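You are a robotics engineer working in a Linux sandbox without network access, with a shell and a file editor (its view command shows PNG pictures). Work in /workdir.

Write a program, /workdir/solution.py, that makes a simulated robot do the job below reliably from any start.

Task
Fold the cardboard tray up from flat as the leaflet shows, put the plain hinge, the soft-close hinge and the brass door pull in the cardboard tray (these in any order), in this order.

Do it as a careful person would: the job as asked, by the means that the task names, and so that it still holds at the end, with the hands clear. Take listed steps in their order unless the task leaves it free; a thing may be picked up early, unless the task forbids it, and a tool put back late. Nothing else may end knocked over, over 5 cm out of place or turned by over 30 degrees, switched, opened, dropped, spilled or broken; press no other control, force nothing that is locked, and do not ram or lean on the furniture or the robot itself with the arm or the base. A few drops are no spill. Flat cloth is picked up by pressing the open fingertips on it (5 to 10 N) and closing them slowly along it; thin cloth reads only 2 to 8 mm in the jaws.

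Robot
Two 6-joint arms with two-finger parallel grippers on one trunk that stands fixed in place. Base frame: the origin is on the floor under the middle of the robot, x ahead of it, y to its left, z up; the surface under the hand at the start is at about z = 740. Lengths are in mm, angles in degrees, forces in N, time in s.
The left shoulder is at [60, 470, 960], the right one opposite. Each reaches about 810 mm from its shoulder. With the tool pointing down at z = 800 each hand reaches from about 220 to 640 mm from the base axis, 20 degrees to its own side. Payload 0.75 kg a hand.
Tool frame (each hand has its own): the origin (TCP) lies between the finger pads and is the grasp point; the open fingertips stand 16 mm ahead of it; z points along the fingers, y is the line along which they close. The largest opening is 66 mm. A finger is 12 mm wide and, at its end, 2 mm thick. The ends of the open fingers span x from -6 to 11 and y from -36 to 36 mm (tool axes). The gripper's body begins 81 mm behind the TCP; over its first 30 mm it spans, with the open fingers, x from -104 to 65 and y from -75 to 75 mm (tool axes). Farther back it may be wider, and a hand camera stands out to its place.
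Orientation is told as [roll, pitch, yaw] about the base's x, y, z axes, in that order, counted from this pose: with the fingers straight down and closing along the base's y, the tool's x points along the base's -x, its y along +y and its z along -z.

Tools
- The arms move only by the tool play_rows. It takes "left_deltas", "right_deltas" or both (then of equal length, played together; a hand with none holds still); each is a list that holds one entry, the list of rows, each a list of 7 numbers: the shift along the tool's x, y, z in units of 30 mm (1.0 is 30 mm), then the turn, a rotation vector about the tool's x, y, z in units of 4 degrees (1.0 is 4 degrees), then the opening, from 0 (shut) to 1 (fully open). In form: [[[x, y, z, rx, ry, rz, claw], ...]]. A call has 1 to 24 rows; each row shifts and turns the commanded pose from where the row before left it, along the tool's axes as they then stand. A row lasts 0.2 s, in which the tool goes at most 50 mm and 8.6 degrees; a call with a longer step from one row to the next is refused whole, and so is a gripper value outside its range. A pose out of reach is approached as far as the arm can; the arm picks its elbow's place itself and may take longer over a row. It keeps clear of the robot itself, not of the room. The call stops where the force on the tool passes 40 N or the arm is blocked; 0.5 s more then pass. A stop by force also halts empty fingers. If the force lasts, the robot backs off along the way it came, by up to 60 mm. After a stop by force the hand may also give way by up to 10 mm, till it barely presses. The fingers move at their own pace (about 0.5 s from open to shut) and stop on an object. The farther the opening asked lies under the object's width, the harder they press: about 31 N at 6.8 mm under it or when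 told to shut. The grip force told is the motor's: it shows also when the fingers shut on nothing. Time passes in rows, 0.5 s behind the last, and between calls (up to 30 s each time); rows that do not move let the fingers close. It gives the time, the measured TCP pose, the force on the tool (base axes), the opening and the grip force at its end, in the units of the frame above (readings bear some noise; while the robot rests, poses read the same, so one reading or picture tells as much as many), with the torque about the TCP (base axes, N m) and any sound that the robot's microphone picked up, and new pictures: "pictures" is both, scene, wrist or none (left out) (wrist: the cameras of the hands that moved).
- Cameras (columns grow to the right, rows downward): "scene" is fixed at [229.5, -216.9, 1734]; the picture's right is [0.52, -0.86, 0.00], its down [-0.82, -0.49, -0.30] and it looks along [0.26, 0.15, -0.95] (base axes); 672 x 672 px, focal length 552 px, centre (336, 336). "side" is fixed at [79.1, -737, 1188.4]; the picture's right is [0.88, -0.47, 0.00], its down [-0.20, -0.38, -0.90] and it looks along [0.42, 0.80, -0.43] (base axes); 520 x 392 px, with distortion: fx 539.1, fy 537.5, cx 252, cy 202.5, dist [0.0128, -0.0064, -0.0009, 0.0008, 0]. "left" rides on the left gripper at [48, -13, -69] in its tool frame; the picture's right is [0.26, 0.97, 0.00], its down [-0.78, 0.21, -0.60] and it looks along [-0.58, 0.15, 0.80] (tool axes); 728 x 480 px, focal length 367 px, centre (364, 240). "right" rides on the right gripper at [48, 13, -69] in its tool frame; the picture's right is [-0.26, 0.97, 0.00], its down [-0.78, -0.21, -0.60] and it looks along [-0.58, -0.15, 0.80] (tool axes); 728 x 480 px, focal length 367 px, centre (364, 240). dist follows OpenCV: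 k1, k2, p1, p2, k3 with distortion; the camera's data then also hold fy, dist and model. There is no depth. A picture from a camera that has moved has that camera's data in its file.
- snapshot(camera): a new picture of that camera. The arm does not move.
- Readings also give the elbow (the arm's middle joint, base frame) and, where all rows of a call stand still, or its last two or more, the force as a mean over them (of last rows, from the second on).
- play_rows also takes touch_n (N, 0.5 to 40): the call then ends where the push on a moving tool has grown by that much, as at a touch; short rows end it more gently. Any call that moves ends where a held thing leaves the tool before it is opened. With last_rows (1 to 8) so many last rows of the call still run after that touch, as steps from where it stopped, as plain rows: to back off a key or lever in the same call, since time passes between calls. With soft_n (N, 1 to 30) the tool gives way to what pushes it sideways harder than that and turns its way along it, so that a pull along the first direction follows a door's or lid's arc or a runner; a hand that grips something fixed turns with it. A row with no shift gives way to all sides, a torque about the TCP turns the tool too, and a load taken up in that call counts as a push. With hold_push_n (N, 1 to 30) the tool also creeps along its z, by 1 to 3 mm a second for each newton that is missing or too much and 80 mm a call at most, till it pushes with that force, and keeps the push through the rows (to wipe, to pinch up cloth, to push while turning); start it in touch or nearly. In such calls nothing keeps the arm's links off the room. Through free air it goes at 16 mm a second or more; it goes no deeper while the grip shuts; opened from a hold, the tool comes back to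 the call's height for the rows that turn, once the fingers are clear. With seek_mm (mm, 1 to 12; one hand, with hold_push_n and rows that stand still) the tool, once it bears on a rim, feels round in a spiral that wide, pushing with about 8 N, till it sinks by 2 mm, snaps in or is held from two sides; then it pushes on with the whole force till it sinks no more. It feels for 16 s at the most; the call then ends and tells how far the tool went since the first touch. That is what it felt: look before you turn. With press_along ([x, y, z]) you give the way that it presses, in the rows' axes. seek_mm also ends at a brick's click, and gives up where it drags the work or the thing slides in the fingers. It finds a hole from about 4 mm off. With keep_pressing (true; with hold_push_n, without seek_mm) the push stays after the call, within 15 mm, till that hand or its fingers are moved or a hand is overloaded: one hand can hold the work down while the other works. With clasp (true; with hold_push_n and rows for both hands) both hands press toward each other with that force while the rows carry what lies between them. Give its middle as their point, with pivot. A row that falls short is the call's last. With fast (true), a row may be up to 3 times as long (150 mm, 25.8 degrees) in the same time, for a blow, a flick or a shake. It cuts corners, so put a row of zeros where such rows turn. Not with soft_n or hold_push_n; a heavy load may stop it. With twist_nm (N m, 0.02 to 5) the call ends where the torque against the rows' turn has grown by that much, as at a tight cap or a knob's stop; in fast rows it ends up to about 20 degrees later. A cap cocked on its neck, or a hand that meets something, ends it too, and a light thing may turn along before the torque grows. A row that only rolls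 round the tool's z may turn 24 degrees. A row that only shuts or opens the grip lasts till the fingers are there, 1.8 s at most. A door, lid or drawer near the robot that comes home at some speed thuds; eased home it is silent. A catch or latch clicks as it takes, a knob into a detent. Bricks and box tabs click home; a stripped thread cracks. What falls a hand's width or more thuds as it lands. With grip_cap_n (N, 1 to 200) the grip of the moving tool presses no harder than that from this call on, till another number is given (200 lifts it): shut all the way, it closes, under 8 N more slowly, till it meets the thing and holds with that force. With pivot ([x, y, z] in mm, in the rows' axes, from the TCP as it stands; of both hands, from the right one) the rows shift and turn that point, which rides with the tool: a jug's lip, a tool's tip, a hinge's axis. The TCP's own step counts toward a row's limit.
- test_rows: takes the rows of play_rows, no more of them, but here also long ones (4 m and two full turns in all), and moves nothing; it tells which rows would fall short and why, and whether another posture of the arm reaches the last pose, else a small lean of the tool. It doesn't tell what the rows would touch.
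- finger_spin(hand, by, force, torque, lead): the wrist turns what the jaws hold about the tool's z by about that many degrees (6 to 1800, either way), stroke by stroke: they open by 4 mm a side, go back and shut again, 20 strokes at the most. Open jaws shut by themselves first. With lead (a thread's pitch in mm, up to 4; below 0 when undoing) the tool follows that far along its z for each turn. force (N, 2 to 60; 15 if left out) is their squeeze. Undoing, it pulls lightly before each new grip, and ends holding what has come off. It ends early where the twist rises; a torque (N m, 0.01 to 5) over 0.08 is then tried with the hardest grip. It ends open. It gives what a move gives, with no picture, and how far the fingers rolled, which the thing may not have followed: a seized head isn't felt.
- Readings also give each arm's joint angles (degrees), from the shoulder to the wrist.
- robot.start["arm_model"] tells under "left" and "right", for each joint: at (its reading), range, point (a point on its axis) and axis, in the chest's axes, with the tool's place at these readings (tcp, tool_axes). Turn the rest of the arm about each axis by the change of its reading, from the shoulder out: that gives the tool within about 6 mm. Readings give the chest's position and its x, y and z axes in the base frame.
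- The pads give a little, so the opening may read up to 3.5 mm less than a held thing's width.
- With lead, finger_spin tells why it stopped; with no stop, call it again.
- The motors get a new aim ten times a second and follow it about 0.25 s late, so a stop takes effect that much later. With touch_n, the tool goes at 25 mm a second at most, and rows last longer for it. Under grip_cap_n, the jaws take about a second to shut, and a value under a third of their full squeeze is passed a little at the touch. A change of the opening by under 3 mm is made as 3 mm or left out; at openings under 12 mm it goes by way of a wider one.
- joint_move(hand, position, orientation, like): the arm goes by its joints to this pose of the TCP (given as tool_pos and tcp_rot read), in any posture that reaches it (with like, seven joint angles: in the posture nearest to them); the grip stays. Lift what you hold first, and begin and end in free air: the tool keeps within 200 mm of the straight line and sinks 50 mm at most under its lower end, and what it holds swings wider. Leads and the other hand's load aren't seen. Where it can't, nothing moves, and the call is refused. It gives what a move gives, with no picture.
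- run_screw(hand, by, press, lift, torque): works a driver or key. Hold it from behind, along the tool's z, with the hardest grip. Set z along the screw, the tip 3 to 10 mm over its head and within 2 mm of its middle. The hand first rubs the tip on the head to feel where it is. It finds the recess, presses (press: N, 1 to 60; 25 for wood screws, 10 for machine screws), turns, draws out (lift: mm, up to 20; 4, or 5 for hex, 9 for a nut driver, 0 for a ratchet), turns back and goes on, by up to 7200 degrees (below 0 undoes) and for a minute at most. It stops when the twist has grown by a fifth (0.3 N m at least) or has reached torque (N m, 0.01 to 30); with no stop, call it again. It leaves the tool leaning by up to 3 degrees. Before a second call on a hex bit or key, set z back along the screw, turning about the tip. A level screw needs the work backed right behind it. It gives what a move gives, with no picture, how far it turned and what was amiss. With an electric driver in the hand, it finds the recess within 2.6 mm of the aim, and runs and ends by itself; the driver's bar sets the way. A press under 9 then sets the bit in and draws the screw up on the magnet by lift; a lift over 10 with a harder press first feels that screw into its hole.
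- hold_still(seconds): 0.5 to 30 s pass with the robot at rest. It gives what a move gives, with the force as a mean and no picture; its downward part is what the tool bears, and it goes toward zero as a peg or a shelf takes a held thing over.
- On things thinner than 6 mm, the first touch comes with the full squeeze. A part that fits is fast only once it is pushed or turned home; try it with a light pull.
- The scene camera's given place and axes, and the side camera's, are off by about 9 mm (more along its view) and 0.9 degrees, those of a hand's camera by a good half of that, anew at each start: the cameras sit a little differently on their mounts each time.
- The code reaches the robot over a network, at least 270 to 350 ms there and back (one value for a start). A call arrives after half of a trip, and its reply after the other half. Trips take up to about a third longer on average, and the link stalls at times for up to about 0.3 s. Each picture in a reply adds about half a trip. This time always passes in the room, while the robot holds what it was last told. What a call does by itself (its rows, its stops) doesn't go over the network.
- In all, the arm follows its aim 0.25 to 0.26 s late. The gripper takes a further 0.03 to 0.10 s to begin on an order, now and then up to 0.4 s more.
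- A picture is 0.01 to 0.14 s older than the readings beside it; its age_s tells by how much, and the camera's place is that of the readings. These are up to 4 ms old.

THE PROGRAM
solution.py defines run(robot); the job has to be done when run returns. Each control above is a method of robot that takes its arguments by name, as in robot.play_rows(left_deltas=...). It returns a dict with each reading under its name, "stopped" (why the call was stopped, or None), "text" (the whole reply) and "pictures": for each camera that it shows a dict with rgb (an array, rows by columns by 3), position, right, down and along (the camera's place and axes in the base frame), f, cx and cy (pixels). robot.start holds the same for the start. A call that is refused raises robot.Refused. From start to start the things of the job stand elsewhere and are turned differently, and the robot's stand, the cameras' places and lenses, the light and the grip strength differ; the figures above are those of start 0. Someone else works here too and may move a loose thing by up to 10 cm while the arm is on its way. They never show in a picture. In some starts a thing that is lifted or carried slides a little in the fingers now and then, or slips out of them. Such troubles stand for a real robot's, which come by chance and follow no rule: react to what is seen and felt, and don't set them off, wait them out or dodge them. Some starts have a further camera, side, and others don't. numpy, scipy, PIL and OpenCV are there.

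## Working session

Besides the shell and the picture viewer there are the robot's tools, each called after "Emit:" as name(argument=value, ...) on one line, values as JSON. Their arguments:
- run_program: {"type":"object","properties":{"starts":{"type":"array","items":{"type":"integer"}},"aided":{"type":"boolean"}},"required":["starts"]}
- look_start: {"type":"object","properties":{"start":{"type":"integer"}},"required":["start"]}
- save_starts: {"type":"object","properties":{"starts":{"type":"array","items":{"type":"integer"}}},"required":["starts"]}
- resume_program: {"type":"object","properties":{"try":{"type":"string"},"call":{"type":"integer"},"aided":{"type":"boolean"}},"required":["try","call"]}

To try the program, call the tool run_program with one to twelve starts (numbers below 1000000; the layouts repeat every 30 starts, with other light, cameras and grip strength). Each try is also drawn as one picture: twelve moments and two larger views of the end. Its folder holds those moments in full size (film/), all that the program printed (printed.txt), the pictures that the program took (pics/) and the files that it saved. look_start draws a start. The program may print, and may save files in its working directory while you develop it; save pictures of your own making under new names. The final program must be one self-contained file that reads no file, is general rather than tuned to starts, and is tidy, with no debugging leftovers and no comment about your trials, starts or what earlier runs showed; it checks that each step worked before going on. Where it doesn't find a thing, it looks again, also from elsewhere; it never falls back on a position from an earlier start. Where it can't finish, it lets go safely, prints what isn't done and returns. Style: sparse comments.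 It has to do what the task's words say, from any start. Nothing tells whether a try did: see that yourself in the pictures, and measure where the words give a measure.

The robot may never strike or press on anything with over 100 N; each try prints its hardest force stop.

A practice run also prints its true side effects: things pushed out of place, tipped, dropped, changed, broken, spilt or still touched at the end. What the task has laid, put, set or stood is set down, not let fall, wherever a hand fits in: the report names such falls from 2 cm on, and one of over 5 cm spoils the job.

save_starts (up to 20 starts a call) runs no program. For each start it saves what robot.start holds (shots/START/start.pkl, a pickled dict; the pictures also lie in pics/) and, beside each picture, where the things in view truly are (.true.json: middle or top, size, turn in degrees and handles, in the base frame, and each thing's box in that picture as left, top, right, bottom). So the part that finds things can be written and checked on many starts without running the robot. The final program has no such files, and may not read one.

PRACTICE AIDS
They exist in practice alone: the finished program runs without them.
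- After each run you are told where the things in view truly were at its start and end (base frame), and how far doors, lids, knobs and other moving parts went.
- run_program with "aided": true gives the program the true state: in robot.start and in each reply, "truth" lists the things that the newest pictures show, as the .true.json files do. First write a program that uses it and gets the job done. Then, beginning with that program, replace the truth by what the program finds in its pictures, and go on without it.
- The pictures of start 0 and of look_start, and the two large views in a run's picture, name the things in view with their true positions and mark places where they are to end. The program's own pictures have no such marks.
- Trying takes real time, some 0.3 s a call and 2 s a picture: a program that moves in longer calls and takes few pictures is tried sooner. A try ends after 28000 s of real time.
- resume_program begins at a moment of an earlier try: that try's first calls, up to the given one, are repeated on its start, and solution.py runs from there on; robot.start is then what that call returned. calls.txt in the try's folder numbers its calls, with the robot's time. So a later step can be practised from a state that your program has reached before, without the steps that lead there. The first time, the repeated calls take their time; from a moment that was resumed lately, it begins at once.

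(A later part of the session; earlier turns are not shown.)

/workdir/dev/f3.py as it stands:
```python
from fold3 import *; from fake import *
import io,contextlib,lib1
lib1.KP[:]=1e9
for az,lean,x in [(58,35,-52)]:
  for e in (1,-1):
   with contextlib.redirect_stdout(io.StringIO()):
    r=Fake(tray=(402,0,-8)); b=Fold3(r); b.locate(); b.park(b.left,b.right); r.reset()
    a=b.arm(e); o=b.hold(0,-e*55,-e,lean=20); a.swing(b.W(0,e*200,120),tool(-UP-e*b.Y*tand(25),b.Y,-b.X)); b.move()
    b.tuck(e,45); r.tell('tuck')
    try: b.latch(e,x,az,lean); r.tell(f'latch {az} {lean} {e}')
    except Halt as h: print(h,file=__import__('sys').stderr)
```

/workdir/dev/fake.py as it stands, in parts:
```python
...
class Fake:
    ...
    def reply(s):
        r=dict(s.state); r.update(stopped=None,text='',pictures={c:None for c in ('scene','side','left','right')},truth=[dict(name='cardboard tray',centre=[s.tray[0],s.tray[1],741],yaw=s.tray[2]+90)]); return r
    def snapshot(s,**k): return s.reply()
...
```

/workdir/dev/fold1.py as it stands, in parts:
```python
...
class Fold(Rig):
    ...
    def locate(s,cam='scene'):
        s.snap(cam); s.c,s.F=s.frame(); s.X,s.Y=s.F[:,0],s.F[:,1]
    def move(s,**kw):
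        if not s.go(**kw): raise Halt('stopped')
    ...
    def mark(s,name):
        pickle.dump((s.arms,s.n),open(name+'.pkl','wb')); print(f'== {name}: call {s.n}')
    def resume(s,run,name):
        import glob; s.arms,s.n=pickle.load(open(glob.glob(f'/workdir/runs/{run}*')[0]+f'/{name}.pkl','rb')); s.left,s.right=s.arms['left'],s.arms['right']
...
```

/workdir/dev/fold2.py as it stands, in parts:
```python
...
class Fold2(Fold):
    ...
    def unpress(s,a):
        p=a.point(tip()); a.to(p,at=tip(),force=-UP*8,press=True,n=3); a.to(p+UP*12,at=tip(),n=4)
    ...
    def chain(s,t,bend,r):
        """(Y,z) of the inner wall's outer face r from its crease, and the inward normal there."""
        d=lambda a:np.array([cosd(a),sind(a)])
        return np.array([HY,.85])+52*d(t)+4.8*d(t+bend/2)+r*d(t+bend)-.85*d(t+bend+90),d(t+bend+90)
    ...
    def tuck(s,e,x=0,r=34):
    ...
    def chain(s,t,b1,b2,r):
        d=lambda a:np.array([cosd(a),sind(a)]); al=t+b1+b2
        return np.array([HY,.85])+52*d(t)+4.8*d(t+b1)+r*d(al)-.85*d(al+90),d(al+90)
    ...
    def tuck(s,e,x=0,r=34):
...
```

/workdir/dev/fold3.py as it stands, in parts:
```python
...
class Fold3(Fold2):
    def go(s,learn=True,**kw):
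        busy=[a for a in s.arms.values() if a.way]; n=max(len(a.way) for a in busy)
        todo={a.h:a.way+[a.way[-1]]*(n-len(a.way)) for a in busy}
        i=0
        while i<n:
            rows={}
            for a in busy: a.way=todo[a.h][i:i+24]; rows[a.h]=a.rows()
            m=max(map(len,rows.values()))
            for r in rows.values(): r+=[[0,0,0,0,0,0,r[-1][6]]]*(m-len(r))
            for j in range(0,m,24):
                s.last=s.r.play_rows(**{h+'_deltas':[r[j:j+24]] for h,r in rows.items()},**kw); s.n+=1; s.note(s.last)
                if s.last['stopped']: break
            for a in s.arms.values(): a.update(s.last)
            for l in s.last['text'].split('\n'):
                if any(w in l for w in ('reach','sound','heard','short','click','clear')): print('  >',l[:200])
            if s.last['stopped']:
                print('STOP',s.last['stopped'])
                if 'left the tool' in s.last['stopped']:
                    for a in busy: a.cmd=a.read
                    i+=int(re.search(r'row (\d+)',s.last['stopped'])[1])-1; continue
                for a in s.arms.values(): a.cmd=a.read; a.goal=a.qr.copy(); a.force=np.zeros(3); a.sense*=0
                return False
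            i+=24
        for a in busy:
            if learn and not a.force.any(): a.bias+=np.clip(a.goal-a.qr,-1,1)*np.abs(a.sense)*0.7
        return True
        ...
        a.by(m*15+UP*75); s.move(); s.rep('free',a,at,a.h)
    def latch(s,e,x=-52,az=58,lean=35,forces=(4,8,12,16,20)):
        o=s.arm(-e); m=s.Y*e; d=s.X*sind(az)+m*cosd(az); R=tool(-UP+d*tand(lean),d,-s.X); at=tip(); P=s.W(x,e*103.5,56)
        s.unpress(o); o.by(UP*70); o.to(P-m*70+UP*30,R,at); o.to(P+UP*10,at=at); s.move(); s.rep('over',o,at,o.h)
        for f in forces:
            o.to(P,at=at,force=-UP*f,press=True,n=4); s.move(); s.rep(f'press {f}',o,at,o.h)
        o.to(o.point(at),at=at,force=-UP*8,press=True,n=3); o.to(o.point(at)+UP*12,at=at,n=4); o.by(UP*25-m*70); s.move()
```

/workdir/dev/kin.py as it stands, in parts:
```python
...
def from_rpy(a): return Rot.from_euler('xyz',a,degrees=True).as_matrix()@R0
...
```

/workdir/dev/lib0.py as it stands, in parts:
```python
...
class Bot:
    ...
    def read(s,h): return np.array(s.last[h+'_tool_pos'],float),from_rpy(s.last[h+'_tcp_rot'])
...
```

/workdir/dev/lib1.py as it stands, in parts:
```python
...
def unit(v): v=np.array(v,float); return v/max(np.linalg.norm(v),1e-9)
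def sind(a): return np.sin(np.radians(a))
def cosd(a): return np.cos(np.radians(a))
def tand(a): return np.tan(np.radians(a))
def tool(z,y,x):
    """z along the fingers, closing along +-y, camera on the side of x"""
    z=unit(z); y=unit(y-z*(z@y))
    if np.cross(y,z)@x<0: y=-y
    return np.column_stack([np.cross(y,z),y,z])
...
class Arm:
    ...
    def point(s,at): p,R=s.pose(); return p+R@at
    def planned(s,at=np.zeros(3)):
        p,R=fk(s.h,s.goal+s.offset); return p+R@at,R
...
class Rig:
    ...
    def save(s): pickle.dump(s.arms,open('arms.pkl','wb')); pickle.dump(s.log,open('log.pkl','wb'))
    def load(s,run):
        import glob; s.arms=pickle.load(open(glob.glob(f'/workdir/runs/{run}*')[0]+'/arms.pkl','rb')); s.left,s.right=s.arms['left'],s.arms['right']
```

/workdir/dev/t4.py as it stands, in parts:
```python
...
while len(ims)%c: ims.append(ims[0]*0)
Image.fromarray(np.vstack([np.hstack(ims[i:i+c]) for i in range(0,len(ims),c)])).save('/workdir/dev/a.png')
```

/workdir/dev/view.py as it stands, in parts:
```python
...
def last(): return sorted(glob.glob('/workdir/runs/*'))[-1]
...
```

```bash
cd /workdir; python3 - <<'EOF'
s=open('dev/fold3.py').read()
s=s.replace("""                    for a in busy: a.cmd=a.read
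                    i+=""","""                    for a in s.arms.values():
                        if a not in busy: busy.append(a); todo[a.h]=[(*a.cmd,a.gap/66)]*n
                        a.cmd=a.read
                    i+=""")
i=s.index('    def latch')
s=s[:i]+'''    def tuck(s,e,x=45,r=30):
        a=s.arm(e); m=s.Y*e; P=lambda v:s.W(x,e*v[0],v[1])
        def put(v,lean,gap,f=np.zeros(3),step=8):
            R=tool(-UP-m*tand(lean),s.Y,-s.X); sd=-np.sign(R[:,1]@m); a.to(P(v),R,tip(sd,gap),gap=gap,force=f,step=step); return tip(sd,gap)
        put((175,135),25,66,step=30); at=put((165,75),25,66,step=20); s.move()
        for t,bend in ((50,55),(70,55),(90,58),(90,75),(90,90),(90,100),(90,110),(90,120),(90,130),(90,140),(90,150),(90,160),(90,172)):
            b1=max(8,min(bend-128,54)); p,nu=s.chain(t,b1,bend-b1,r); lean=min(25,max(0,180-bend-10))
            gap=min(66,(HY+.85-p[0])/cosd(lean)+np.interp(bend,[60,100],[16,0])) if t==90 else 66
            at=put(p,lean,gap,(m*nu[0]*(bend<90)+UP*nu[1])*1.1)
        s.move(); s.rep('down',a,at,a.h)
    def latch(s,e,x=-52,az=58,lean=35,y=101.5):
        a=s.arm(e); o=s.arm(-e); m=s.Y*e; d=s.X*sind(az)+m*cosd(az); z=unit(-UP+d*tand(lean)); R=tool(z,np.cross(z,m),-m); at=tip(); P=s.W(x,e*y,56)
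        s.unpress(o); o.by(UP*62); o.to(P-m*90+UP*14,R,at); s.move(); o.to(P+UP*12,at=at); s.move(); s.rep('over',o,at,o.h)
        o.to(P,at=at,step=3); s.move(learn=False); s.rep('touch',o,at,o.h)
        o.to(P,at=at,force=-UP*11,press=True,n=4); s.move(); s.rep('press',o,at,o.h)
        a.to(a.planned(tip())[0],at=tip(),gap=0,n=6); s.move(grip_cap_n=6); s.rep('pinch',o,at,o.h)
        o.to(P,at=at,force=-UP*18,press=True,n=4); s.move(); s.rep('press',o,at,o.h)
        o.to(o.point(at),at=at,force=-UP*8,press=True,n=3); o.to(o.point(at)+UP*14,at=at,n=4); o.by(UP*10-m*90); s.move()
'''
open('dev/fold3.py','w').write(s)
EOF
cd dev; python3 f3.py; cd ..
cat > solution.py <<'EOF'
import sys,os,re; sys.path.insert(0,'/workdir/dev')
from fold3 import *
def run(robot):
    b=Fold3(robot); b.resume('035','reared'); b.locate(); e=1
    a=b.arm(e); o=b.arm(-e)
    b.ang=lambda f=b.ang:'     '+' '.join(w for w in f().split() if w[:3] in('low','lwt','liw'))+f" grip {b.last.get('left_finger_force')} {b.last.get('left_finger_gap')} "+str(b.T['cardboard tray']['centre'])+str(b.T['cardboard tray']['yaw'])
    b.tuck(e,45); b.mark('down')
    b.latch(e); b.rep('off',a,tip(),a.h); b.mark('latched')
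    P=a.planned(tip())[0]
    a.to(P,at=tip(),gap=24,n=4); b.move(grip_cap_n=200); b.rep('open',a,tip(),a.h)
EOF
```

```text
## tuck {'margin': 17, 'hands': 42, 'slab': 127, 'xmax': 541, 'low': 61, 'over': 62} 74
## latch 58 35 1 {'margin': 13, 'hands': 14, 'slab': 43, 'xmax': 527, 'low': 66, 'over': 66} 137
## tuck {'margin': 23, 'hands': 42, 'slab': 122, 'xmax': 499, 'low': 61, 'over': 61} 74
## latch 58 35 -1 {'margin': 23, 'hands': 16, 'slab': 26, 'xmax': 499, 'low': 66, 'over': 66} 136
```

Emit:
resume_program(try="035_start18", call=181, aided=true)

```text
start 18: the program ran to its end; ended at 403 s after 22 calls; force stops 0; side effects: none; picture: runs/042_start18/film.png
truly, at the start (base frame, mm): cardboard tray middle [444.0, -6.0, 741.0], turned -80.0 degrees; plain hinge middle [343.0, -306.0, 750.0], turned -1.0 degrees; cardboard tray inside top [448.0, -5.0, 742.0], turned -80.0 degrees; soft-close hinge middle [554.0, -272.0, 754.0], turned -169.0 degrees; brass door pull middle [368.0, 429.0, 754.0], turned -5.0 degrees; cardboard tray right front ear middle [374.0, -156.0, 741.0], turned to 0.0 degrees (shut 90.0, open 0.0); cardboard tray right outer wall middle [467.0, -136.0, 741.0], turned to 0.0 degrees (shut 90.0, open 0.0); cardboard tray right wall top middle [472.0, -164.0, 741.0], turned to 0.0 degrees (shut 90.0, open 0.0); cardboard tray left front ear middle [326.0, 110.0, 741.0], turned to 0.0 degrees (shut 90.0, open 0.0); cardboard tray right inner wall middle [477.0, -191.0, 741.0], turned to 0.0 degrees (shut 90.0, open 0.0); cardboard tray left outer wall middle [421.0, 124.0, 741.0], turned to 0.0 degrees (shut 90.0, open 0.0); cardboard tray left wall top middle [416.0, 152.0, 741.0], turned to 0.0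 degrees (shut 90.0, open 0.0); cardboard tray front wall middle [349.0, -23.0, 741.0], turned to 0.0 degrees (shut 90.0, open 0.0); cardboard tray left inner wall middle [411.0, 179.0, 741.0], turned to 0.0 degrees (shut 90.0, open 0.0); cardboard tray right back ear middle [562.0, -122.0, 741.0], turned to 0.0 degrees (shut 90.0, open 0.0); cardboard tray left back ear middle [515.0, 144.0, 741.0], turned to 0.0 degrees (shut 90.0, open 0.0)
truly, at the end (base frame, mm): cardboard tray middle [404.0, 6.0, 741.0], turned -101.0 degrees; plain hinge middle [343.0, -306.0, 750.0], turned -1.0 degrees; cardboard tray inside top [408.0, 5.0, 742.0], turned -101.0 degrees; soft-close hinge middle [554.0, -272.0, 754.0], turned -169.0 degrees; brass door pull middle [368.0, 429.0, 754.0], turned -5.0 degrees; cardboard tray left back ear middle [464.0, 100.0, 767.0], turned to 89.6 degrees (shut 90.0, open 0.0); cardboard tray left wall top middle [424.0, 108.0, 793.0], turned to 87.3 degrees (shut 90.0, open 0.0); cardboard tray left inner wall middle [424.0, 105.0, 768.0], turned to 91.9 degrees (shut 90.0, open 0.0); cardboard tray left outer wall middle [425.0, 110.0, 767.0], turned to 89.5 degrees (shut 90.0, open 0.0); cardboard tray front wall middle [333.0, 20.0, 767.0], turned to 86.8 degrees (shut 90.0, open 0.0); cardboard tray left front ear middle [384.0, 116.0, 767.0], turned to 89.6 degrees (shut 90.0, open 0.0); cardboard tray back wall middle [475.0, -8.0, 767.0], turned to 86.8 degrees (shut 90.0, open 0.0); cardboard tray right front ear middle [306.0, -112.0, 766.0], turned to -0.1 degrees (shut 90.0, open 0.0); cardboard tray right outer wall middle [378.0, -123.0, 741.0], turned to 0.6 degrees (shut 90.0, open 0.0); cardboard tray right wall top middle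 [372.0, -151.0, 742.0], turned to -0.0 degrees (shut 90.0, open 0.0); cardboard tray right back ear middle [448.0, -141.0, 766.0], turned to 0.3 degrees (shut 90.0, open 0.0)
truly, parts that move: cardboard tray right front ear turns from 90 (shut) to 0 (open) degrees: 0 at the start, -0.1 to 0 on the way, -0.1 at the end; cardboard tray right outer wall turns from 90 (shut) to 0 (open) degrees: 0 at the start, 0 to 0.6 on the way, 0.6 at the end; cardboard tray right wall top turns from 90 (shut) to 0 (open) degrees: 0 at the start, 0 to 0 on the way, -0 at the end; cardboard tray left front ear turns from 90 (shut) to 0 (open) degrees: 0 at the start, 0 to 91.3 on the way, 89.6 at the end; cardboard tray right inner wall turns from 90 (shut) to 0 (open) degrees: 0 at the start, 0 to 0.4 on the way, 0.4 at the end; cardboard tray left outer wall turns from 90 (shut) to 0 (open) degrees: 0 at the start, 0 to 90.6 on the way, 89.5 at the end; cardboard tray left wall top turns from 90 (shut) to 0 (open) degrees: 0 at the start, 0 to 88.7 on the way, 87.3 at the end; cardboard tray front wall turns from 90 (shut) to 0 (open) degrees: 0 at the start, 0 to 86.8 on the way, 86.8 at the end
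STOP stopped in row 2 (left hand): the held thing left the tool; the commanded pose is now the measured one
down      [48.5 96.3 29.4] [45.  97.4 26.7] [-3.7  2.8  3.7] 9.2 liw=127.0 low=90.4 lwt=44.4 grip 1.8 9.2 [405.0, 7.0, 741.0]-101.0
== down: call 187
over      [-54.1 100.5  64.8] [-52.  101.5  68. ] [ -1.9 -16.9   1.8] 0.0 liw=127.2 low=90.4 lwt=44.3 grip 1.2 9.2 [405.0, 7.0, 741.0]-101.0
touch     [-53.5 102.8  57.4] [-52.  101.5  56. ] [0.6 2.6 3.4] 0.0 liw=127.2 low=90.4 lwt=44.3 grip 2.0 9.2 [405.0, 7.0, 741.0]-101.0
press     [-53.7 100.5  54.9] [-52.  101.5  56. ] [ 0.9 -5.9 12.2] 0.0 liw=100.8 low=90.6 lwt=74.0 grip 0.3 8.9 [404.0, 7.0, 741.0]-101.0
pinch     [-53.7 100.4  54.9] [-52.  101.5  56. ] [ 1.4 -4.9 11.9] 0.0 liw=107.0 low=90.5 lwt=73.2 grip 7.9 5.9 [404.0, 7.0, 741.0]-101.0
  > heard: click, click
press     [-53.9  99.7  53.5] [-52.  101.5  56. ] [ 1.2 -9.9 20.3] 0.0 liw=92.1 low=90.5 lwt=88.4 grip 7.6 5.9 [404.0, 6.0, 741.0]-101.0
off       [ 48.6 101.3  27.6] [ 45.  102.   26.7] [-2.7  1.9  5.2] 5.9 liw=91.8 low=90.3 lwt=88.7 grip 7.5 5.9 [404.0, 6.0, 741.0]-101.0
== latched: call 201
open      [ 44.7 101.7  24.9] [ 45.  102.   26.7] [-9.6  5.6  1.2] 24.1 liw=91.9 low=89.5 lwt=87.3 grip 0.2 24.1 [404.0, 6.0, 741.0]-101.0
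```

```bash
cd /workdir; cat dev/cal1.py dev/cal2.py dev/fing.py; cat runs/005_start18/solution.py; python3 -c "
import pickle
st=pickle.load(open('shots/18/start.pkl','rb'))
print(list(st.keys())); print({k:(v if k!='rgb' else v.shape) for k,v in st['pictures']['left'].items()}); print({k:(v if k!='rgb' else v.shape) for k,v in st['pictures']['side'].items()}); print(st['arm_model']['left'])"
```

```text
import pickle,glob,sys,numpy as np,cv2
from kin import *
from PIL import Image
np.set_printoptions(precision=1,suppress=True,linewidth=200)
Q=[(123.5,0),(123.5,103.4),(121.5,104.5),(119,147.5),(106,170.3),(77.5,170.3),(73,166.5),(73,159),(69.5,159),(66.5,213.6),(53,213.6),(51,215.3),(24,215.3),(22,213.6),(0,213.6)]
def model(Q=Q):
    P=[];N=[];I=[]
    for sx in (1,-1):
        for sy in (1,-1):
            segs=[(k,a,b) for k,(a,b) in enumerate(zip(Q,Q[1:])) if np.hypot(a[0]-b[0],a[1]-b[1])>9]
            segs+=[(20,(23,99.6),(52,99.6)),(21,(52,102.8),(23,102.8))]
            for k,a,b in segs:
                a,b=np.array(a,float),np.array(b,float); L=np.linalg.norm(b-a); d=(b-a)/L; n=np.array([d[1],-d[0]])
                if k>=20: n=-n
                m=max(2,int(L/5))
                for t in np.linspace(2,L-2,m):
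                    p=a+d*t; P.append([p[0]*sx,p[1]*sy,1.7]); N.append([n[0]*sx,n[1]*sy,0]); I.append(k)
    return np.array(P),np.array(N),np.array(I)
def proj(P,C,R,p):
    c=(P-C)@R; return np.c_[p['cx']+p['f']*c[:,0]/c[:,2],p['cy']+p['f']*c[:,1]/c[:,2]],c[:,2]
def fit(p,c,F,mask,dbg=None):
    P,N,I=model(); P=c+P@F.T; N=N@F.T
    rgb=cv2.GaussianBlur(p['rgb'].astype('f4'),(0,0),0.8)
    card=np.clip(((rgb[...,0]-rgb[...,2])/(rgb.sum(2)+30)-0.06)/0.06,0,1)
    red=np.log(rgb[...,0]+25)
    C0=p['position']; R0_=np.column_stack([p['right'],p['down'],p['along']]); x=np.zeros(6)
    pose=lambda x:(C0+x[:3],rv(x[3:])@R0_)
    for w in (50,40,30,20,12,8,5,4,3):
        C,R=pose(x); u,z=proj(P,C,R,p); n=proj(P+N*0.5,C,R,p)[0]-u; t=proj(P+np.cross(N,[0,0,1])*0.5,C,R,p)[0]-u
        t/=np.linalg.norm(t,axis=1)[:,None]; n-=t*(n*t).sum(1)[:,None]; sc=np.linalg.norm(n,axis=1)*2; n/=np.linalg.norm(n,axis=1)[:,None]
        s=np.arange(-w-3,w+3.01,0.5); G=(u[:,None]+n[:,None]*s[None,:,None]).astype('f4')
        g=lambda im,bv=0:cv2.remap(im,G[...,0],G[...,1],cv2.INTER_LINEAR,borderValue=bv)
        r,k,m=g(red),g(card),g(mask,1)
        score=(r[:,4:-8]-r[:,8:-4])*k[:,:-12]*(np.maximum(m[:,:-12],m[:,12:])<0.01)*np.where(I[:,None]<20,1-k[:,12:],1)
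        j=score.argmax(1); best=score.max(1); ok=(z>30)&(best>0.12)&(j>0)&(j<score.shape[1]-1)&((I<20)|(w<10))
        j=np.clip(j,1,score.shape[1]-2); ii=np.arange(len(j)); a,b_,c_=score[ii,j-1],score[ii,j],score[ii,j+1]
        d=s[j+6]+0.25*(a-c_)/np.minimum(a-2*b_+c_,-1e-6)
        if ok.sum()<15: return None
        tgt=u+n*d[:,None]
        for it in range(4):
            res=lambda x:((proj(P[ok],*pose(x),p)[0]-tgt[ok])*n[ok]).sum(1)
            e=res(x); J=np.column_stack([(res(x+np.eye(6)[i]*1e-3)-e)/1e-3 for i in range(6)])
            W=1/(1+(e/(w/4))**2)/(max(w/5,1))**2; Pr=np.diag(1/np.array([12,12,12,4,4,4.])**2)
            H=J.T@(J*W[:,None])+Pr; x=x-np.linalg.solve(H,J.T@(W*e)+Pr@x)
    if dbg is not None:
        im=p['rgb'].copy(); im[mask>0]//=2
        for a,o,zz in zip(proj(P,*pose(x),p)[0],ok,z):
            if zz>30: cv2.circle(im,(int(a[0]),int(a[1])),2,(0,255,0) if o else (255,0,0),-1)
        dbg.append(im)
    return x,ok.sum(),np.median(np.abs(e)),I[ok],-e/sc[ok],np.sqrt(np.diag(np.linalg.inv(H)))
if __name__=='__main__':
    out=[];dbg=[];E={}
    for d in sorted(glob.glob('/workdir/runs/005*')):
        L=[e for e in pickle.load(open(d+'/log.pkl','rb')) if e['kw'].get('pictures')]
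        t=[t for e in L for t in e['rep']['truth'] if t['name']=='cardboard tray'][0]
        c=np.array([*t['centre'][:2],740.]); F=Rz(t['yaw']%180-90)
        for h in ('left','right'):
            st=np.array([e['rep']['pictures'][h]['rgb'].max(2) for e in L]); mask=(np.percentile(st,90,axis=0)<95).astype('u1')
            mask=cv2.dilate(cv2.morphologyEx(mask,cv2.MORPH_OPEN,np.ones((5,5),'u1')),np.ones((7,7),'u1')).astype('f4')
            np.save(f'/tmp/mask_{d[-2:]}_{h}.npy',mask)
            X=[]
            for e in L:
                r=e['rep']; p=r['pictures'][h]; f=fit(p,c,F,mask,dbg)
                if f and f[1]>60 and f[2]<0.8:
                    X.append(f[0]); out.append(dict(run=d,h=h,x=f[0],sd=f[5],q=np.array(r[h+'_joint angles'])[[0,1,3,4,5,6]],p=np.array(r[h+'_tool_pos']),R=from_rpy(r[h+'_tcp_rot']),C=p['position'],RC=np.column_stack([p['right'],p['down'],p['along']])))
                    for i,v in zip(f[3],f[4]): E.setdefault(i,[]).append(v)
            X=np.array(X); print(d[-8:],h,len(X),'mean',X.mean(0),'sd',X.std(0))
    print({int(k):round(float(np.median(v)),2) for k,v in sorted(E.items())})
    pickle.dump(out,open('/tmp/cal.pkl','wb'))
    Image.fromarray(np.vstack([np.hstack([cv2.resize(dbg[(i*3+j)*15],(480,316)) for j in range(3)]) for i in range(3)])).save('a.png')
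import pickle,numpy as np
from kin import *
np.set_printoptions(precision=1,suppress=True,linewidth=200)
D=pickle.load(open('/tmp/cal.pkl','rb'))
import collections
G=collections.defaultdict(list)
for d in D: G[d['run'][-7:],d['h']].append(d)
for k,L in G.items():
    h=k[1]
    E=[]
    for d in L:
        dR=rv(d['x'][3:]); tip=d['p']+d['R']@[0,0,16]
        e=d['C']+d['x'][:3]+dR@(tip-d['C'])-tip
        E.append(np.r_[e,d['x'][3:],d['R'].T@e,d['R'].T@d['x'][3:]])
    E=np.array(E); print(k,len(L)); print('  mean',E.mean(0)); print('  sd  ',E.std(0))
    # joint offsets + mount + blank pose
    A=[];b=[]
    for d,e in zip(L,E):
        J=jac(h,d['q']); R=d['R']; tip=d['p']+R@[0,0,16]
        Jt=np.vstack([(J[:3]+np.cross(J[3:].T,R@[0,0,16]).T)*np.pi/180,J[3:]])
        M=np.zeros((6,6)); M[:3,:3]=R; M[3:,3:]=R
        B=np.zeros((6,3)); B[0,0]=B[1,1]=1; B[:3,2]=np.cross([0,0,1],tip-[440,0,740])*np.pi/180; B[5,2]=1
        W=np.diag([1,1,1,4,4,4.])
        A.append(W@np.hstack([Jt,M,B])); b.append(W@e[:6])
    A=np.vstack(A); b=np.concatenate(b); pr=np.diag(1/np.array([3]*6+[4]*3+[1]*3+[.4,.4,.4]))
    x=np.linalg.lstsq(np.vstack([A,pr]),np.r_[b,np.zeros(15)],rcond=None)[0]
    print('  joints',x[:6],'mount',x[6:12],'blank',x[12:],'res',(b-A@x).reshape(-1,6).std(0)/[1,1,1,4,4,4])
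import pickle,glob,numpy as np,cv2
from kin import *
from scipy.optimize import least_squares
np.set_printoptions(precision=2,suppress=True,linewidth=200)
MOUNT={h:(np.array([47.8,12.7*s,-69.8]),np.array([[-0.2559*s,0.9667,0],[-0.7756,-0.2053*s,-0.5968],[-0.577,-0.1527*s,0.8023]]).T) for h,s in SGN.items()}
CAL=pickle.load(open('/tmp/cal.pkl','rb'))
CORN={('t1','left'):((225,147),(465,205)),('t1','right'):((235,193),(473,132)),('18','left'):((247,135),(506,200)),('18','right'):((223,197),(480,133)),('t8','left'):((177,102),(461,175)),('t8','right'):((226,194),(505,125))}
def pts(g,s):
    xa,xb,t,z,a1,b1,a2,b2=g
    A=np.array([xa,s*(33+t),z]); Ai=np.array([xa,s*33,z]); B=np.array([xb,s*33,z])
    k=np.arange(2,32,2.)[:,None]
    P=np.vstack([A+k*[a1,s*b1,-1],Ai+(B-Ai)*np.linspace(.2,.8,7)[:,None],B+k*[a2,s*b2,-1]])
    T=np.vstack([np.tile([-a1,-s*b1,1],(15,1)),np.tile([-1,0,0],(7,1)),np.tile([a2,s*b2,-1],(15,1))])
    return P,T*s
def pr(P,h,v):
    u=(P-MOUNT[h][0]-v[:3])@(rv(v[3:6])@MOUNT[h][1]); return [364,240]+366.7*u[:,:2]/u[:,2:]
g=np.array([8,-4,2,16,.25,.4,-.25,0]); S=[]; V=[]
for d in sorted(glob.glob('/workdir/runs/005*')):
    for h in ('left','right'):
        im=cv2.GaussianBlur(np.load(f'/tmp/comp_{d[-2:]}_{h}.npy'),(0,0),0.8)
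        v=least_squares(lambda v:(pr(np.array([[8,-33,16],[8,33,16]]),h,np.r_[v,0,0,0])-CORN[d[-2:],h]).ravel(),np.zeros(3)).x
        S.append((d,h,im,[dict(a,q=ik(h,a['p'],a['R'],a['q'])) for a in CAL if a['run']==d and a['h']==h][::2])); V.append(np.r_[v,np.zeros(9)])
x=np.r_[g,np.ravel(V),np.zeros(9)]
def allp(g): return [np.vstack(a) for a in zip(pts(g,-1),pts(g,1))]
def res(x,show=False):
    g=x[:8]; out=[(g-g0)/[3,3,1,1,.2,.2,.2,.03]]; P,_=allp(g)
    for k,(d,h,im,cal) in enumerate(S):
        v=x[8+k*12:20+k*12]; bl=x[80+k//2*3:83+k//2*3]
        C=MOUNT[h][0]+v[:3]; RC=rv(v[3:6])@MOUNT[h][1]
        t,n,ok=TG[k]; e=((pr(P,h,v)-t)*n).sum(1)[ok]; out.append(e); E=[]; Z=Rz(bl[2])
        for a in cal:
            p,R=fk(h,a['q']+v[6:]); Ct=a['C']+a['x'][:3]; Rt=a.setdefault('Rt',None)
            if Rt is None: Rt=a['Rt']=rv(a['x'][3:])@a['RC']
            Ct=Z@(Ct-[440,0,0])+[440+bl[0],bl[1],0]; M=R@RC@(Z@Rt).T
            E.append(np.r_[p+R@C-Ct,4*28.65*np.array([M[2,1]-M[1,2],M[0,2]-M[2,0],M[1,0]-M[0,1]])])
        out+=E; out.append(v/([4]*3+[.6]*3+[2]*6)); out.append(bl/.5)
        if show: print(d[-7:],h,'mount',v[:6],'joints',v[6:],ok.sum(),'px %.2f'%np.median(abs(e)),'res',np.std(E,0)/[1,1,1,4,4,4])
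    return np.concatenate(out)
g0=g.copy()
for w in (25,10,4):
    TG=[]; P,T=allp(x[:8])
    for k,(d,h,im,cal) in enumerate(S):
        v=x[8+k*12:20+k*12]; u=pr(P,h,v); t=pr(P+T*.1,h,v)-u; n=np.c_[-t[:,1],t[:,0]]; n/=np.linalg.norm(n,axis=1)[:,None]
        s=np.arange(-w,w+.1,.25); G=(u[:,None]+n[:,None]*s[None,:,None]).astype('f4')
        a=cv2.remap(im,G[...,0],G[...,1],cv2.INTER_LINEAR,borderMode=cv2.BORDER_REPLICATE); dd=a[:,6:]-a[:,:-6]
        if k==0: print('sign',dd.sum())
        dd*=np.sign(dd.sum()); j=dd.argmax(1); TG.append((u+n*s[j+3][:,None],n,dd.max(1)>25))
    x=least_squares(res,x,loss='soft_l1',f_scale=1.5,max_nfev=8).x
res(x,True); print(x[:8]); print(x[80:])
import sys,os; sys.path.insert(0,'/workdir/dev')
from lib0 import *
def run(robot):
    b=Bot(robot); c,F=b.frame(); X,Y=F[:,0],F[:,1]; Z=np.array([0,0,1.])
    W=lambda x,y,z: c+F@[x,y,z]
    rng=np.random.default_rng(int(c[0]))
    for i in range(24):
        ways={}
        for h,s in (('left',1),('right',-1)):
            while True:
                p=W(rng.uniform(-60,60),s*rng.uniform(120,200),rng.uniform(90,170))
                z=lean([rng.uniform(-1,1),-s*rng.uniform(0,1)],rng.uniform(0,45))
                R=tool(z,Rz(rng.uniform(-70,70))@Y)
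                w=b.line(h,p,R,1)
                if min(margin(ik(h,a,A)) for a,A,g in w)>3: break
            ways[h]=w
        b.play(ways,pictures='wrist')
        ways={}
        for h in SIDES: ways[h]=b.line(h,b.cmd[h][0]+rng.uniform(-8,8,3),b.cmd[h][1]@rv(rng.uniform(-2,2,3)),1,n=2)
        b.play(ways)
    b.save()
['stopped', 'text', 't', 'left_tool_pos', 'left_tcp_rot', 'left_ft_force', 'left_ft_torque', 'left_finger_gap', 'left_finger_force', 'left_joint angles', 'left_elbow', 'right_tool_pos', 'right_tcp_rot', 'right_ft_force', 'right_ft_torque', 'right_finger_gap', 'right_finger_force', 'right_joint angles', 'right_elbow', 'chest position', 'chest axes', 'pictures', 'arm_model']
{'position': array([ 290.1,   89.5, 1067.6]), 'right': array([-0.2535,  0.9672,  0.0178]), 'down': array([0.7819, 0.194 , 0.5924]), 'along': array([ 0.5695,  0.1641, -0.8054]), 'f': 366.7, 'cx': 364.0, 'cy': 240.0, 'age_s': 0.026, 'rgb': (480, 728, 3)}
{'position': array([ 202.4, -839.3, 1142.4]), 'right': array([ 0.9846, -0.175 ,  0.    ]), 'down': array([-0.0637, -0.3584, -0.9314]), 'along': array([ 0.163,  0.917, -0.364]), 'f': 539.1, 'cx': 252.0, 'cy': 202.5, 'fy': 537.5, 'dist': array([ 0.0128, -0.0064, -0.0009,  0.0008,  0.    ]), 'model': 'radial', 'age_s': 0.105, 'rgb': (392, 520, 3)}
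{'at': [52.98, 21.36, 0.0, 72.56, -0.02, 87.16, 52.72], 'range': [[-175.0, 175.0], [-104.0, 70.0], [0.0, 0.0], [2.0, 178.0], [-175.0, 175.0], [-105.0, 126.0], [-175.0, 175.0]], 'point': [[60.0, 470.0, -48.0], [60.0, 470.0, 0.0], [60.0, 470.0, 0.0], [159.2, 338.5, 257.7], [279.3, 179.2, 244.1], [339.4, 99.5, 237.2], [338.2, 101.1, 132.5]], 'axis': [[0.0, 0.0, -1.0], [0.7984, 0.6021, 0.0], [0.0, 0.0, 0.0], [0.7984, 0.6021, 0.0], [-0.6007, 0.7965, 0.0683], [0.7984, 0.6021, 0.0003], [0.011, -0.0151, 0.9998]], 'slides': [False, False, False, False, False, False, False], 'tcp': [337.3, 102.6, 37.5], 'tool_axes': [[-0.9999, 0.0037, 0.0103], [0.0038, 0.9999, 0.0151], [-0.0102, 0.0151, -0.9998]]}
```

```bash
cd /workdir; python3 - <<'EOF'
import pickle,numpy as np,sys,cv2
sys.path.insert(0,'dev')
from kin import *
np.set_printoptions(precision=2,suppress=True,linewidth=200)
for k in range(30):
    st=pickle.load(open(f'shots/{k}/start.pkl','rb')); P=st['pictures']; s=P['scene']
    h='left'; p=P[h]; R=from_rpy(st[h+'_tcp_rot']); 
    import json
    T={t['name']:t for t in json.load(open(f'shots/{k}/pics/000_scene.true.json'))['things']}
    im=s['rgb'].astype(float)
    print(k,s['position'],s['along'],s['f'],s['rgb'].shape,'dist' in s,'|',p['f'],P['right']['f'],'dist' in p,R.T@(p['position']-st[h+'_tool_pos']),'side' in P, np.array(st['chest position']))
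EOF
```

```text
0 [ 229.5 -216.9 1734. ] [ 0.26  0.15 -0.95] 551.9 (672, 672, 3) False | 366.7 366.7 False [ 48.66 -12.38 -69.77] True [  0.1   0.1 960. ]
1 [ 633.2    8.8 1748.5] [-0.29  0.02 -0.96] 610.1 (672, 672, 3) False | 366.7 366.7 False [ 46.96 -12.97 -69.5 ] True [  0.    0.1 960.1]
2 [ 244.3   -4.9 1784.1] [ 0.19  0.03 -0.98] 587.1 (672, 672, 3) False | 366.7 366.7 False [ 48.14 -12.9  -69.65] True [  0.   0. 960.]
3 [ 193.9   22.6 1786.6] [ 0.19  0.   -0.98] 610.5 (672, 672, 3) False | 366.7 366.7 False [ 48.29 -12.81 -69.96] True [ -0.2  -0.1 960. ]
4 [ 228.1 -242.8 1782.9] [ 0.17  0.21 -0.96] 532.1 (672, 672, 3) False | 366.7 366.7 False [ 47.01 -12.77 -69.66] True [  0.1   0.1 959.9]
5 [ 489.4 -161.1 1807.7] [-0.06  0.16 -0.99] 657.1 (672, 672, 3) False | 366.7 366.7 False [ 48.28 -13.34 -69.74] True [  0.1  -0.1 960.1]
6 [ 307.2 -284.9 1758.3] [ 0.08  0.3  -0.95] 560.2 (672, 672, 3) False | 366.7 366.7 False [ 47.37 -12.21 -69.94] True [ -0.   -0.1 960.1]
7 [ 291.6  -24.3 1779.2] [ 0.07  0.05 -1.  ] 571.7 (672, 672, 3) False | 366.7 366.7 False [ 47.76 -13.49 -69.78] True [ -0.    0.  960.2]
8 [  44.8   15.4 2073.6] [ 0.29  0.03 -0.96] 913.4 (672, 672, 3) False | 366.7 366.7 False [ 48.16 -12.98 -69.79] True [  0.    0.1 960. ]
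9 [ 152.7  -89.  1799.7] [ 0.28  0.08 -0.96] 560.1 (672, 672, 3) False | 366.7 366.7 False [ 48.   -13.02 -69.38] True [ -0.2  -0.1 960.1]
10 [  33.4   -0.  1701.2] [ 0.39  0.05 -0.92] 574.2 (672, 672, 3) False | 366.7 366.7 False [ 47.98 -12.91 -69.76] True [ -0.    0.1 959.8]
11 [ 242.5  -14.3 1823.6] [ 0.09  0.09 -0.99] 568.4 (672, 672, 3) False | 366.7 366.7 False [ 48.16 -12.4  -69.66] True [  0.   -0.1 960.1]
12 [ 189.8 -222.6 1797.1] [ 0.23  0.17 -0.96] 521.9 (672, 672, 3) False | 366.7 366.7 False [ 46.96 -12.87 -69.7 ] True [ -0.  -0. 960.]
13 [ 224.2 -138.2 1836.8] [ 0.25  0.02 -0.97] 654.1 (672, 672, 3) False | 366.7 366.7 False [ 47.28 -12.75 -69.44] True [  0.   -0.1 960. ]
14 [ 128.3 -183.3 1728.7] [ 0.16  0.22 -0.96] 593.1 (672, 672, 3) False | 366.7 366.7 False [ 47.51 -13.17 -69.76] True [ -0.1   0.1 960. ]
15 [ 111.3   82.2 1787.4] [ 0.21  0.   -0.98] 710.1 (672, 672, 3) False | 366.7 366.7 False [ 48.25 -12.98 -69.65] True [  0.1  -0.1 959.9]
16 [ 287.6  -87.2 1775.1] [ 0.26  0.08 -0.96] 652.5 (672, 672, 3) False | 366.7 366.7 False [ 47.01 -12.77 -69.66] True [  0.1  -0.1 960. ]
17 [  98.5 -180.7 1740.5] [ 0.13  0.2  -0.97] 519.2 (672, 672, 3) False | 366.7 366.7 False [ 48.11 -12.63 -69.95] True [  0.1   0.  960. ]
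18 [ 715.7   13.6 1783.3] [-0.36  0.04 -0.93] 598.5 (672, 672, 3) False | 366.7 366.7 False [ 47.89 -12.27 -69.8 ] True [  0.1   0.  960.2]
19 [  57.3   22.2 2137.9] [ 0.25 -0.08 -0.96] 748.2 (672, 672, 3) False | 366.7 366.7 False [ 48.24 -12.16 -69.68] True [ -0.2  -0.  960. ]
20 [  53.7 -197.8 1740. ] [ 0.29  0.15 -0.95] 539.4 (672, 672, 3) False | 366.7 366.7 False [ 47.64 -13.59 -69.87] True [  0.   -0.1 960.1]
21 [ 206.6 -243.1 1715.2] [ 0.19  0.32 -0.93] 579.5 (672, 672, 3) False | 366.7 366.7 False [ 47.73 -12.58 -69.53] True [  0.  -0. 960.]
22 [ 374.5  -88.  1842.4] [ 0.02  0.14 -0.99] 675.1 (672, 672, 3) False | 366.7 366.7 False [ 47.42 -12.19 -70.02] True [  0.1   0.1 960. ]
23 [ 484.8   -8.1 1833.6] [-0.14  0.07 -0.99] 637.4 (672, 672, 3) False | 366.7 366.7 False [ 47.54 -11.8  -69.54] True [ -0.   -0.1 960. ]
24 [ 266.4 -204.9 1791.4] [ 0.09  0.17 -0.98] 565.2 (672, 672, 3) False | 366.7 366.7 False [ 48.26 -13.   -69.46] True [  0.1   0.  960. ]
25 [ 261.6  -82.8 1772.2] [ 0.15  0.03 -0.99] 642.2 (672, 672, 3) False | 366.7 366.7 False [ 47.26 -13.09 -69.67] True [  0.2   0.  960. ]
26 [  26.2 -130.7 1774.3] [ 0.38  0.09 -0.92] 632.4 (672, 672, 3) False | 366.7 366.7 False [ 48.26 -13.07 -69.99] True [ -0.1  -0.1 959.9]
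27 [  55.3   11.6 1770.7] [ 0.4  -0.04 -0.91] 521.1 (672, 672, 3) False | 366.7 366.7 False [ 48.46 -12.59 -69.76] True [  0.1   0.3 960. ]
28 [ 260.6   13.3 1749.8] [ 0.15 -0.03 -0.99] 645.7 (672, 672, 3) False | 366.7 366.7 False [ 47.48 -12.52 -69.46] True [  0.1  -0.1 960.1]
29 [ 157.3 -112.  1811.6] [ 0.29  0.16 -0.94] 690.3 (672, 672, 3) False | 366.7 366.7 False [ 47.1  -13.21 -69.5 ] True [  0.1  -0.  960. ]
```

```bash
cd /workdir; python3 - <<'EOF'
import sys; sys.path.insert(0,'dev')
import numpy as np,cv2
from PIL import Image
ims=[cv2.resize(np.array(Image.open(f'shots/{k}/pics/000_scene.png').convert('RGB')),(330,330),interpolation=cv2.INTER_AREA) for k in range(30)]
for k,i in enumerate(ims): cv2.putText(i,str(k),(4,18),0,0.7,(255,255,0),2)
Image.fromarray(np.vstack([np.hstack(ims[i:i+6]) for i in range(0,30,6)])).save('dev/a.png')
EOF
```

```text
(no output)
```

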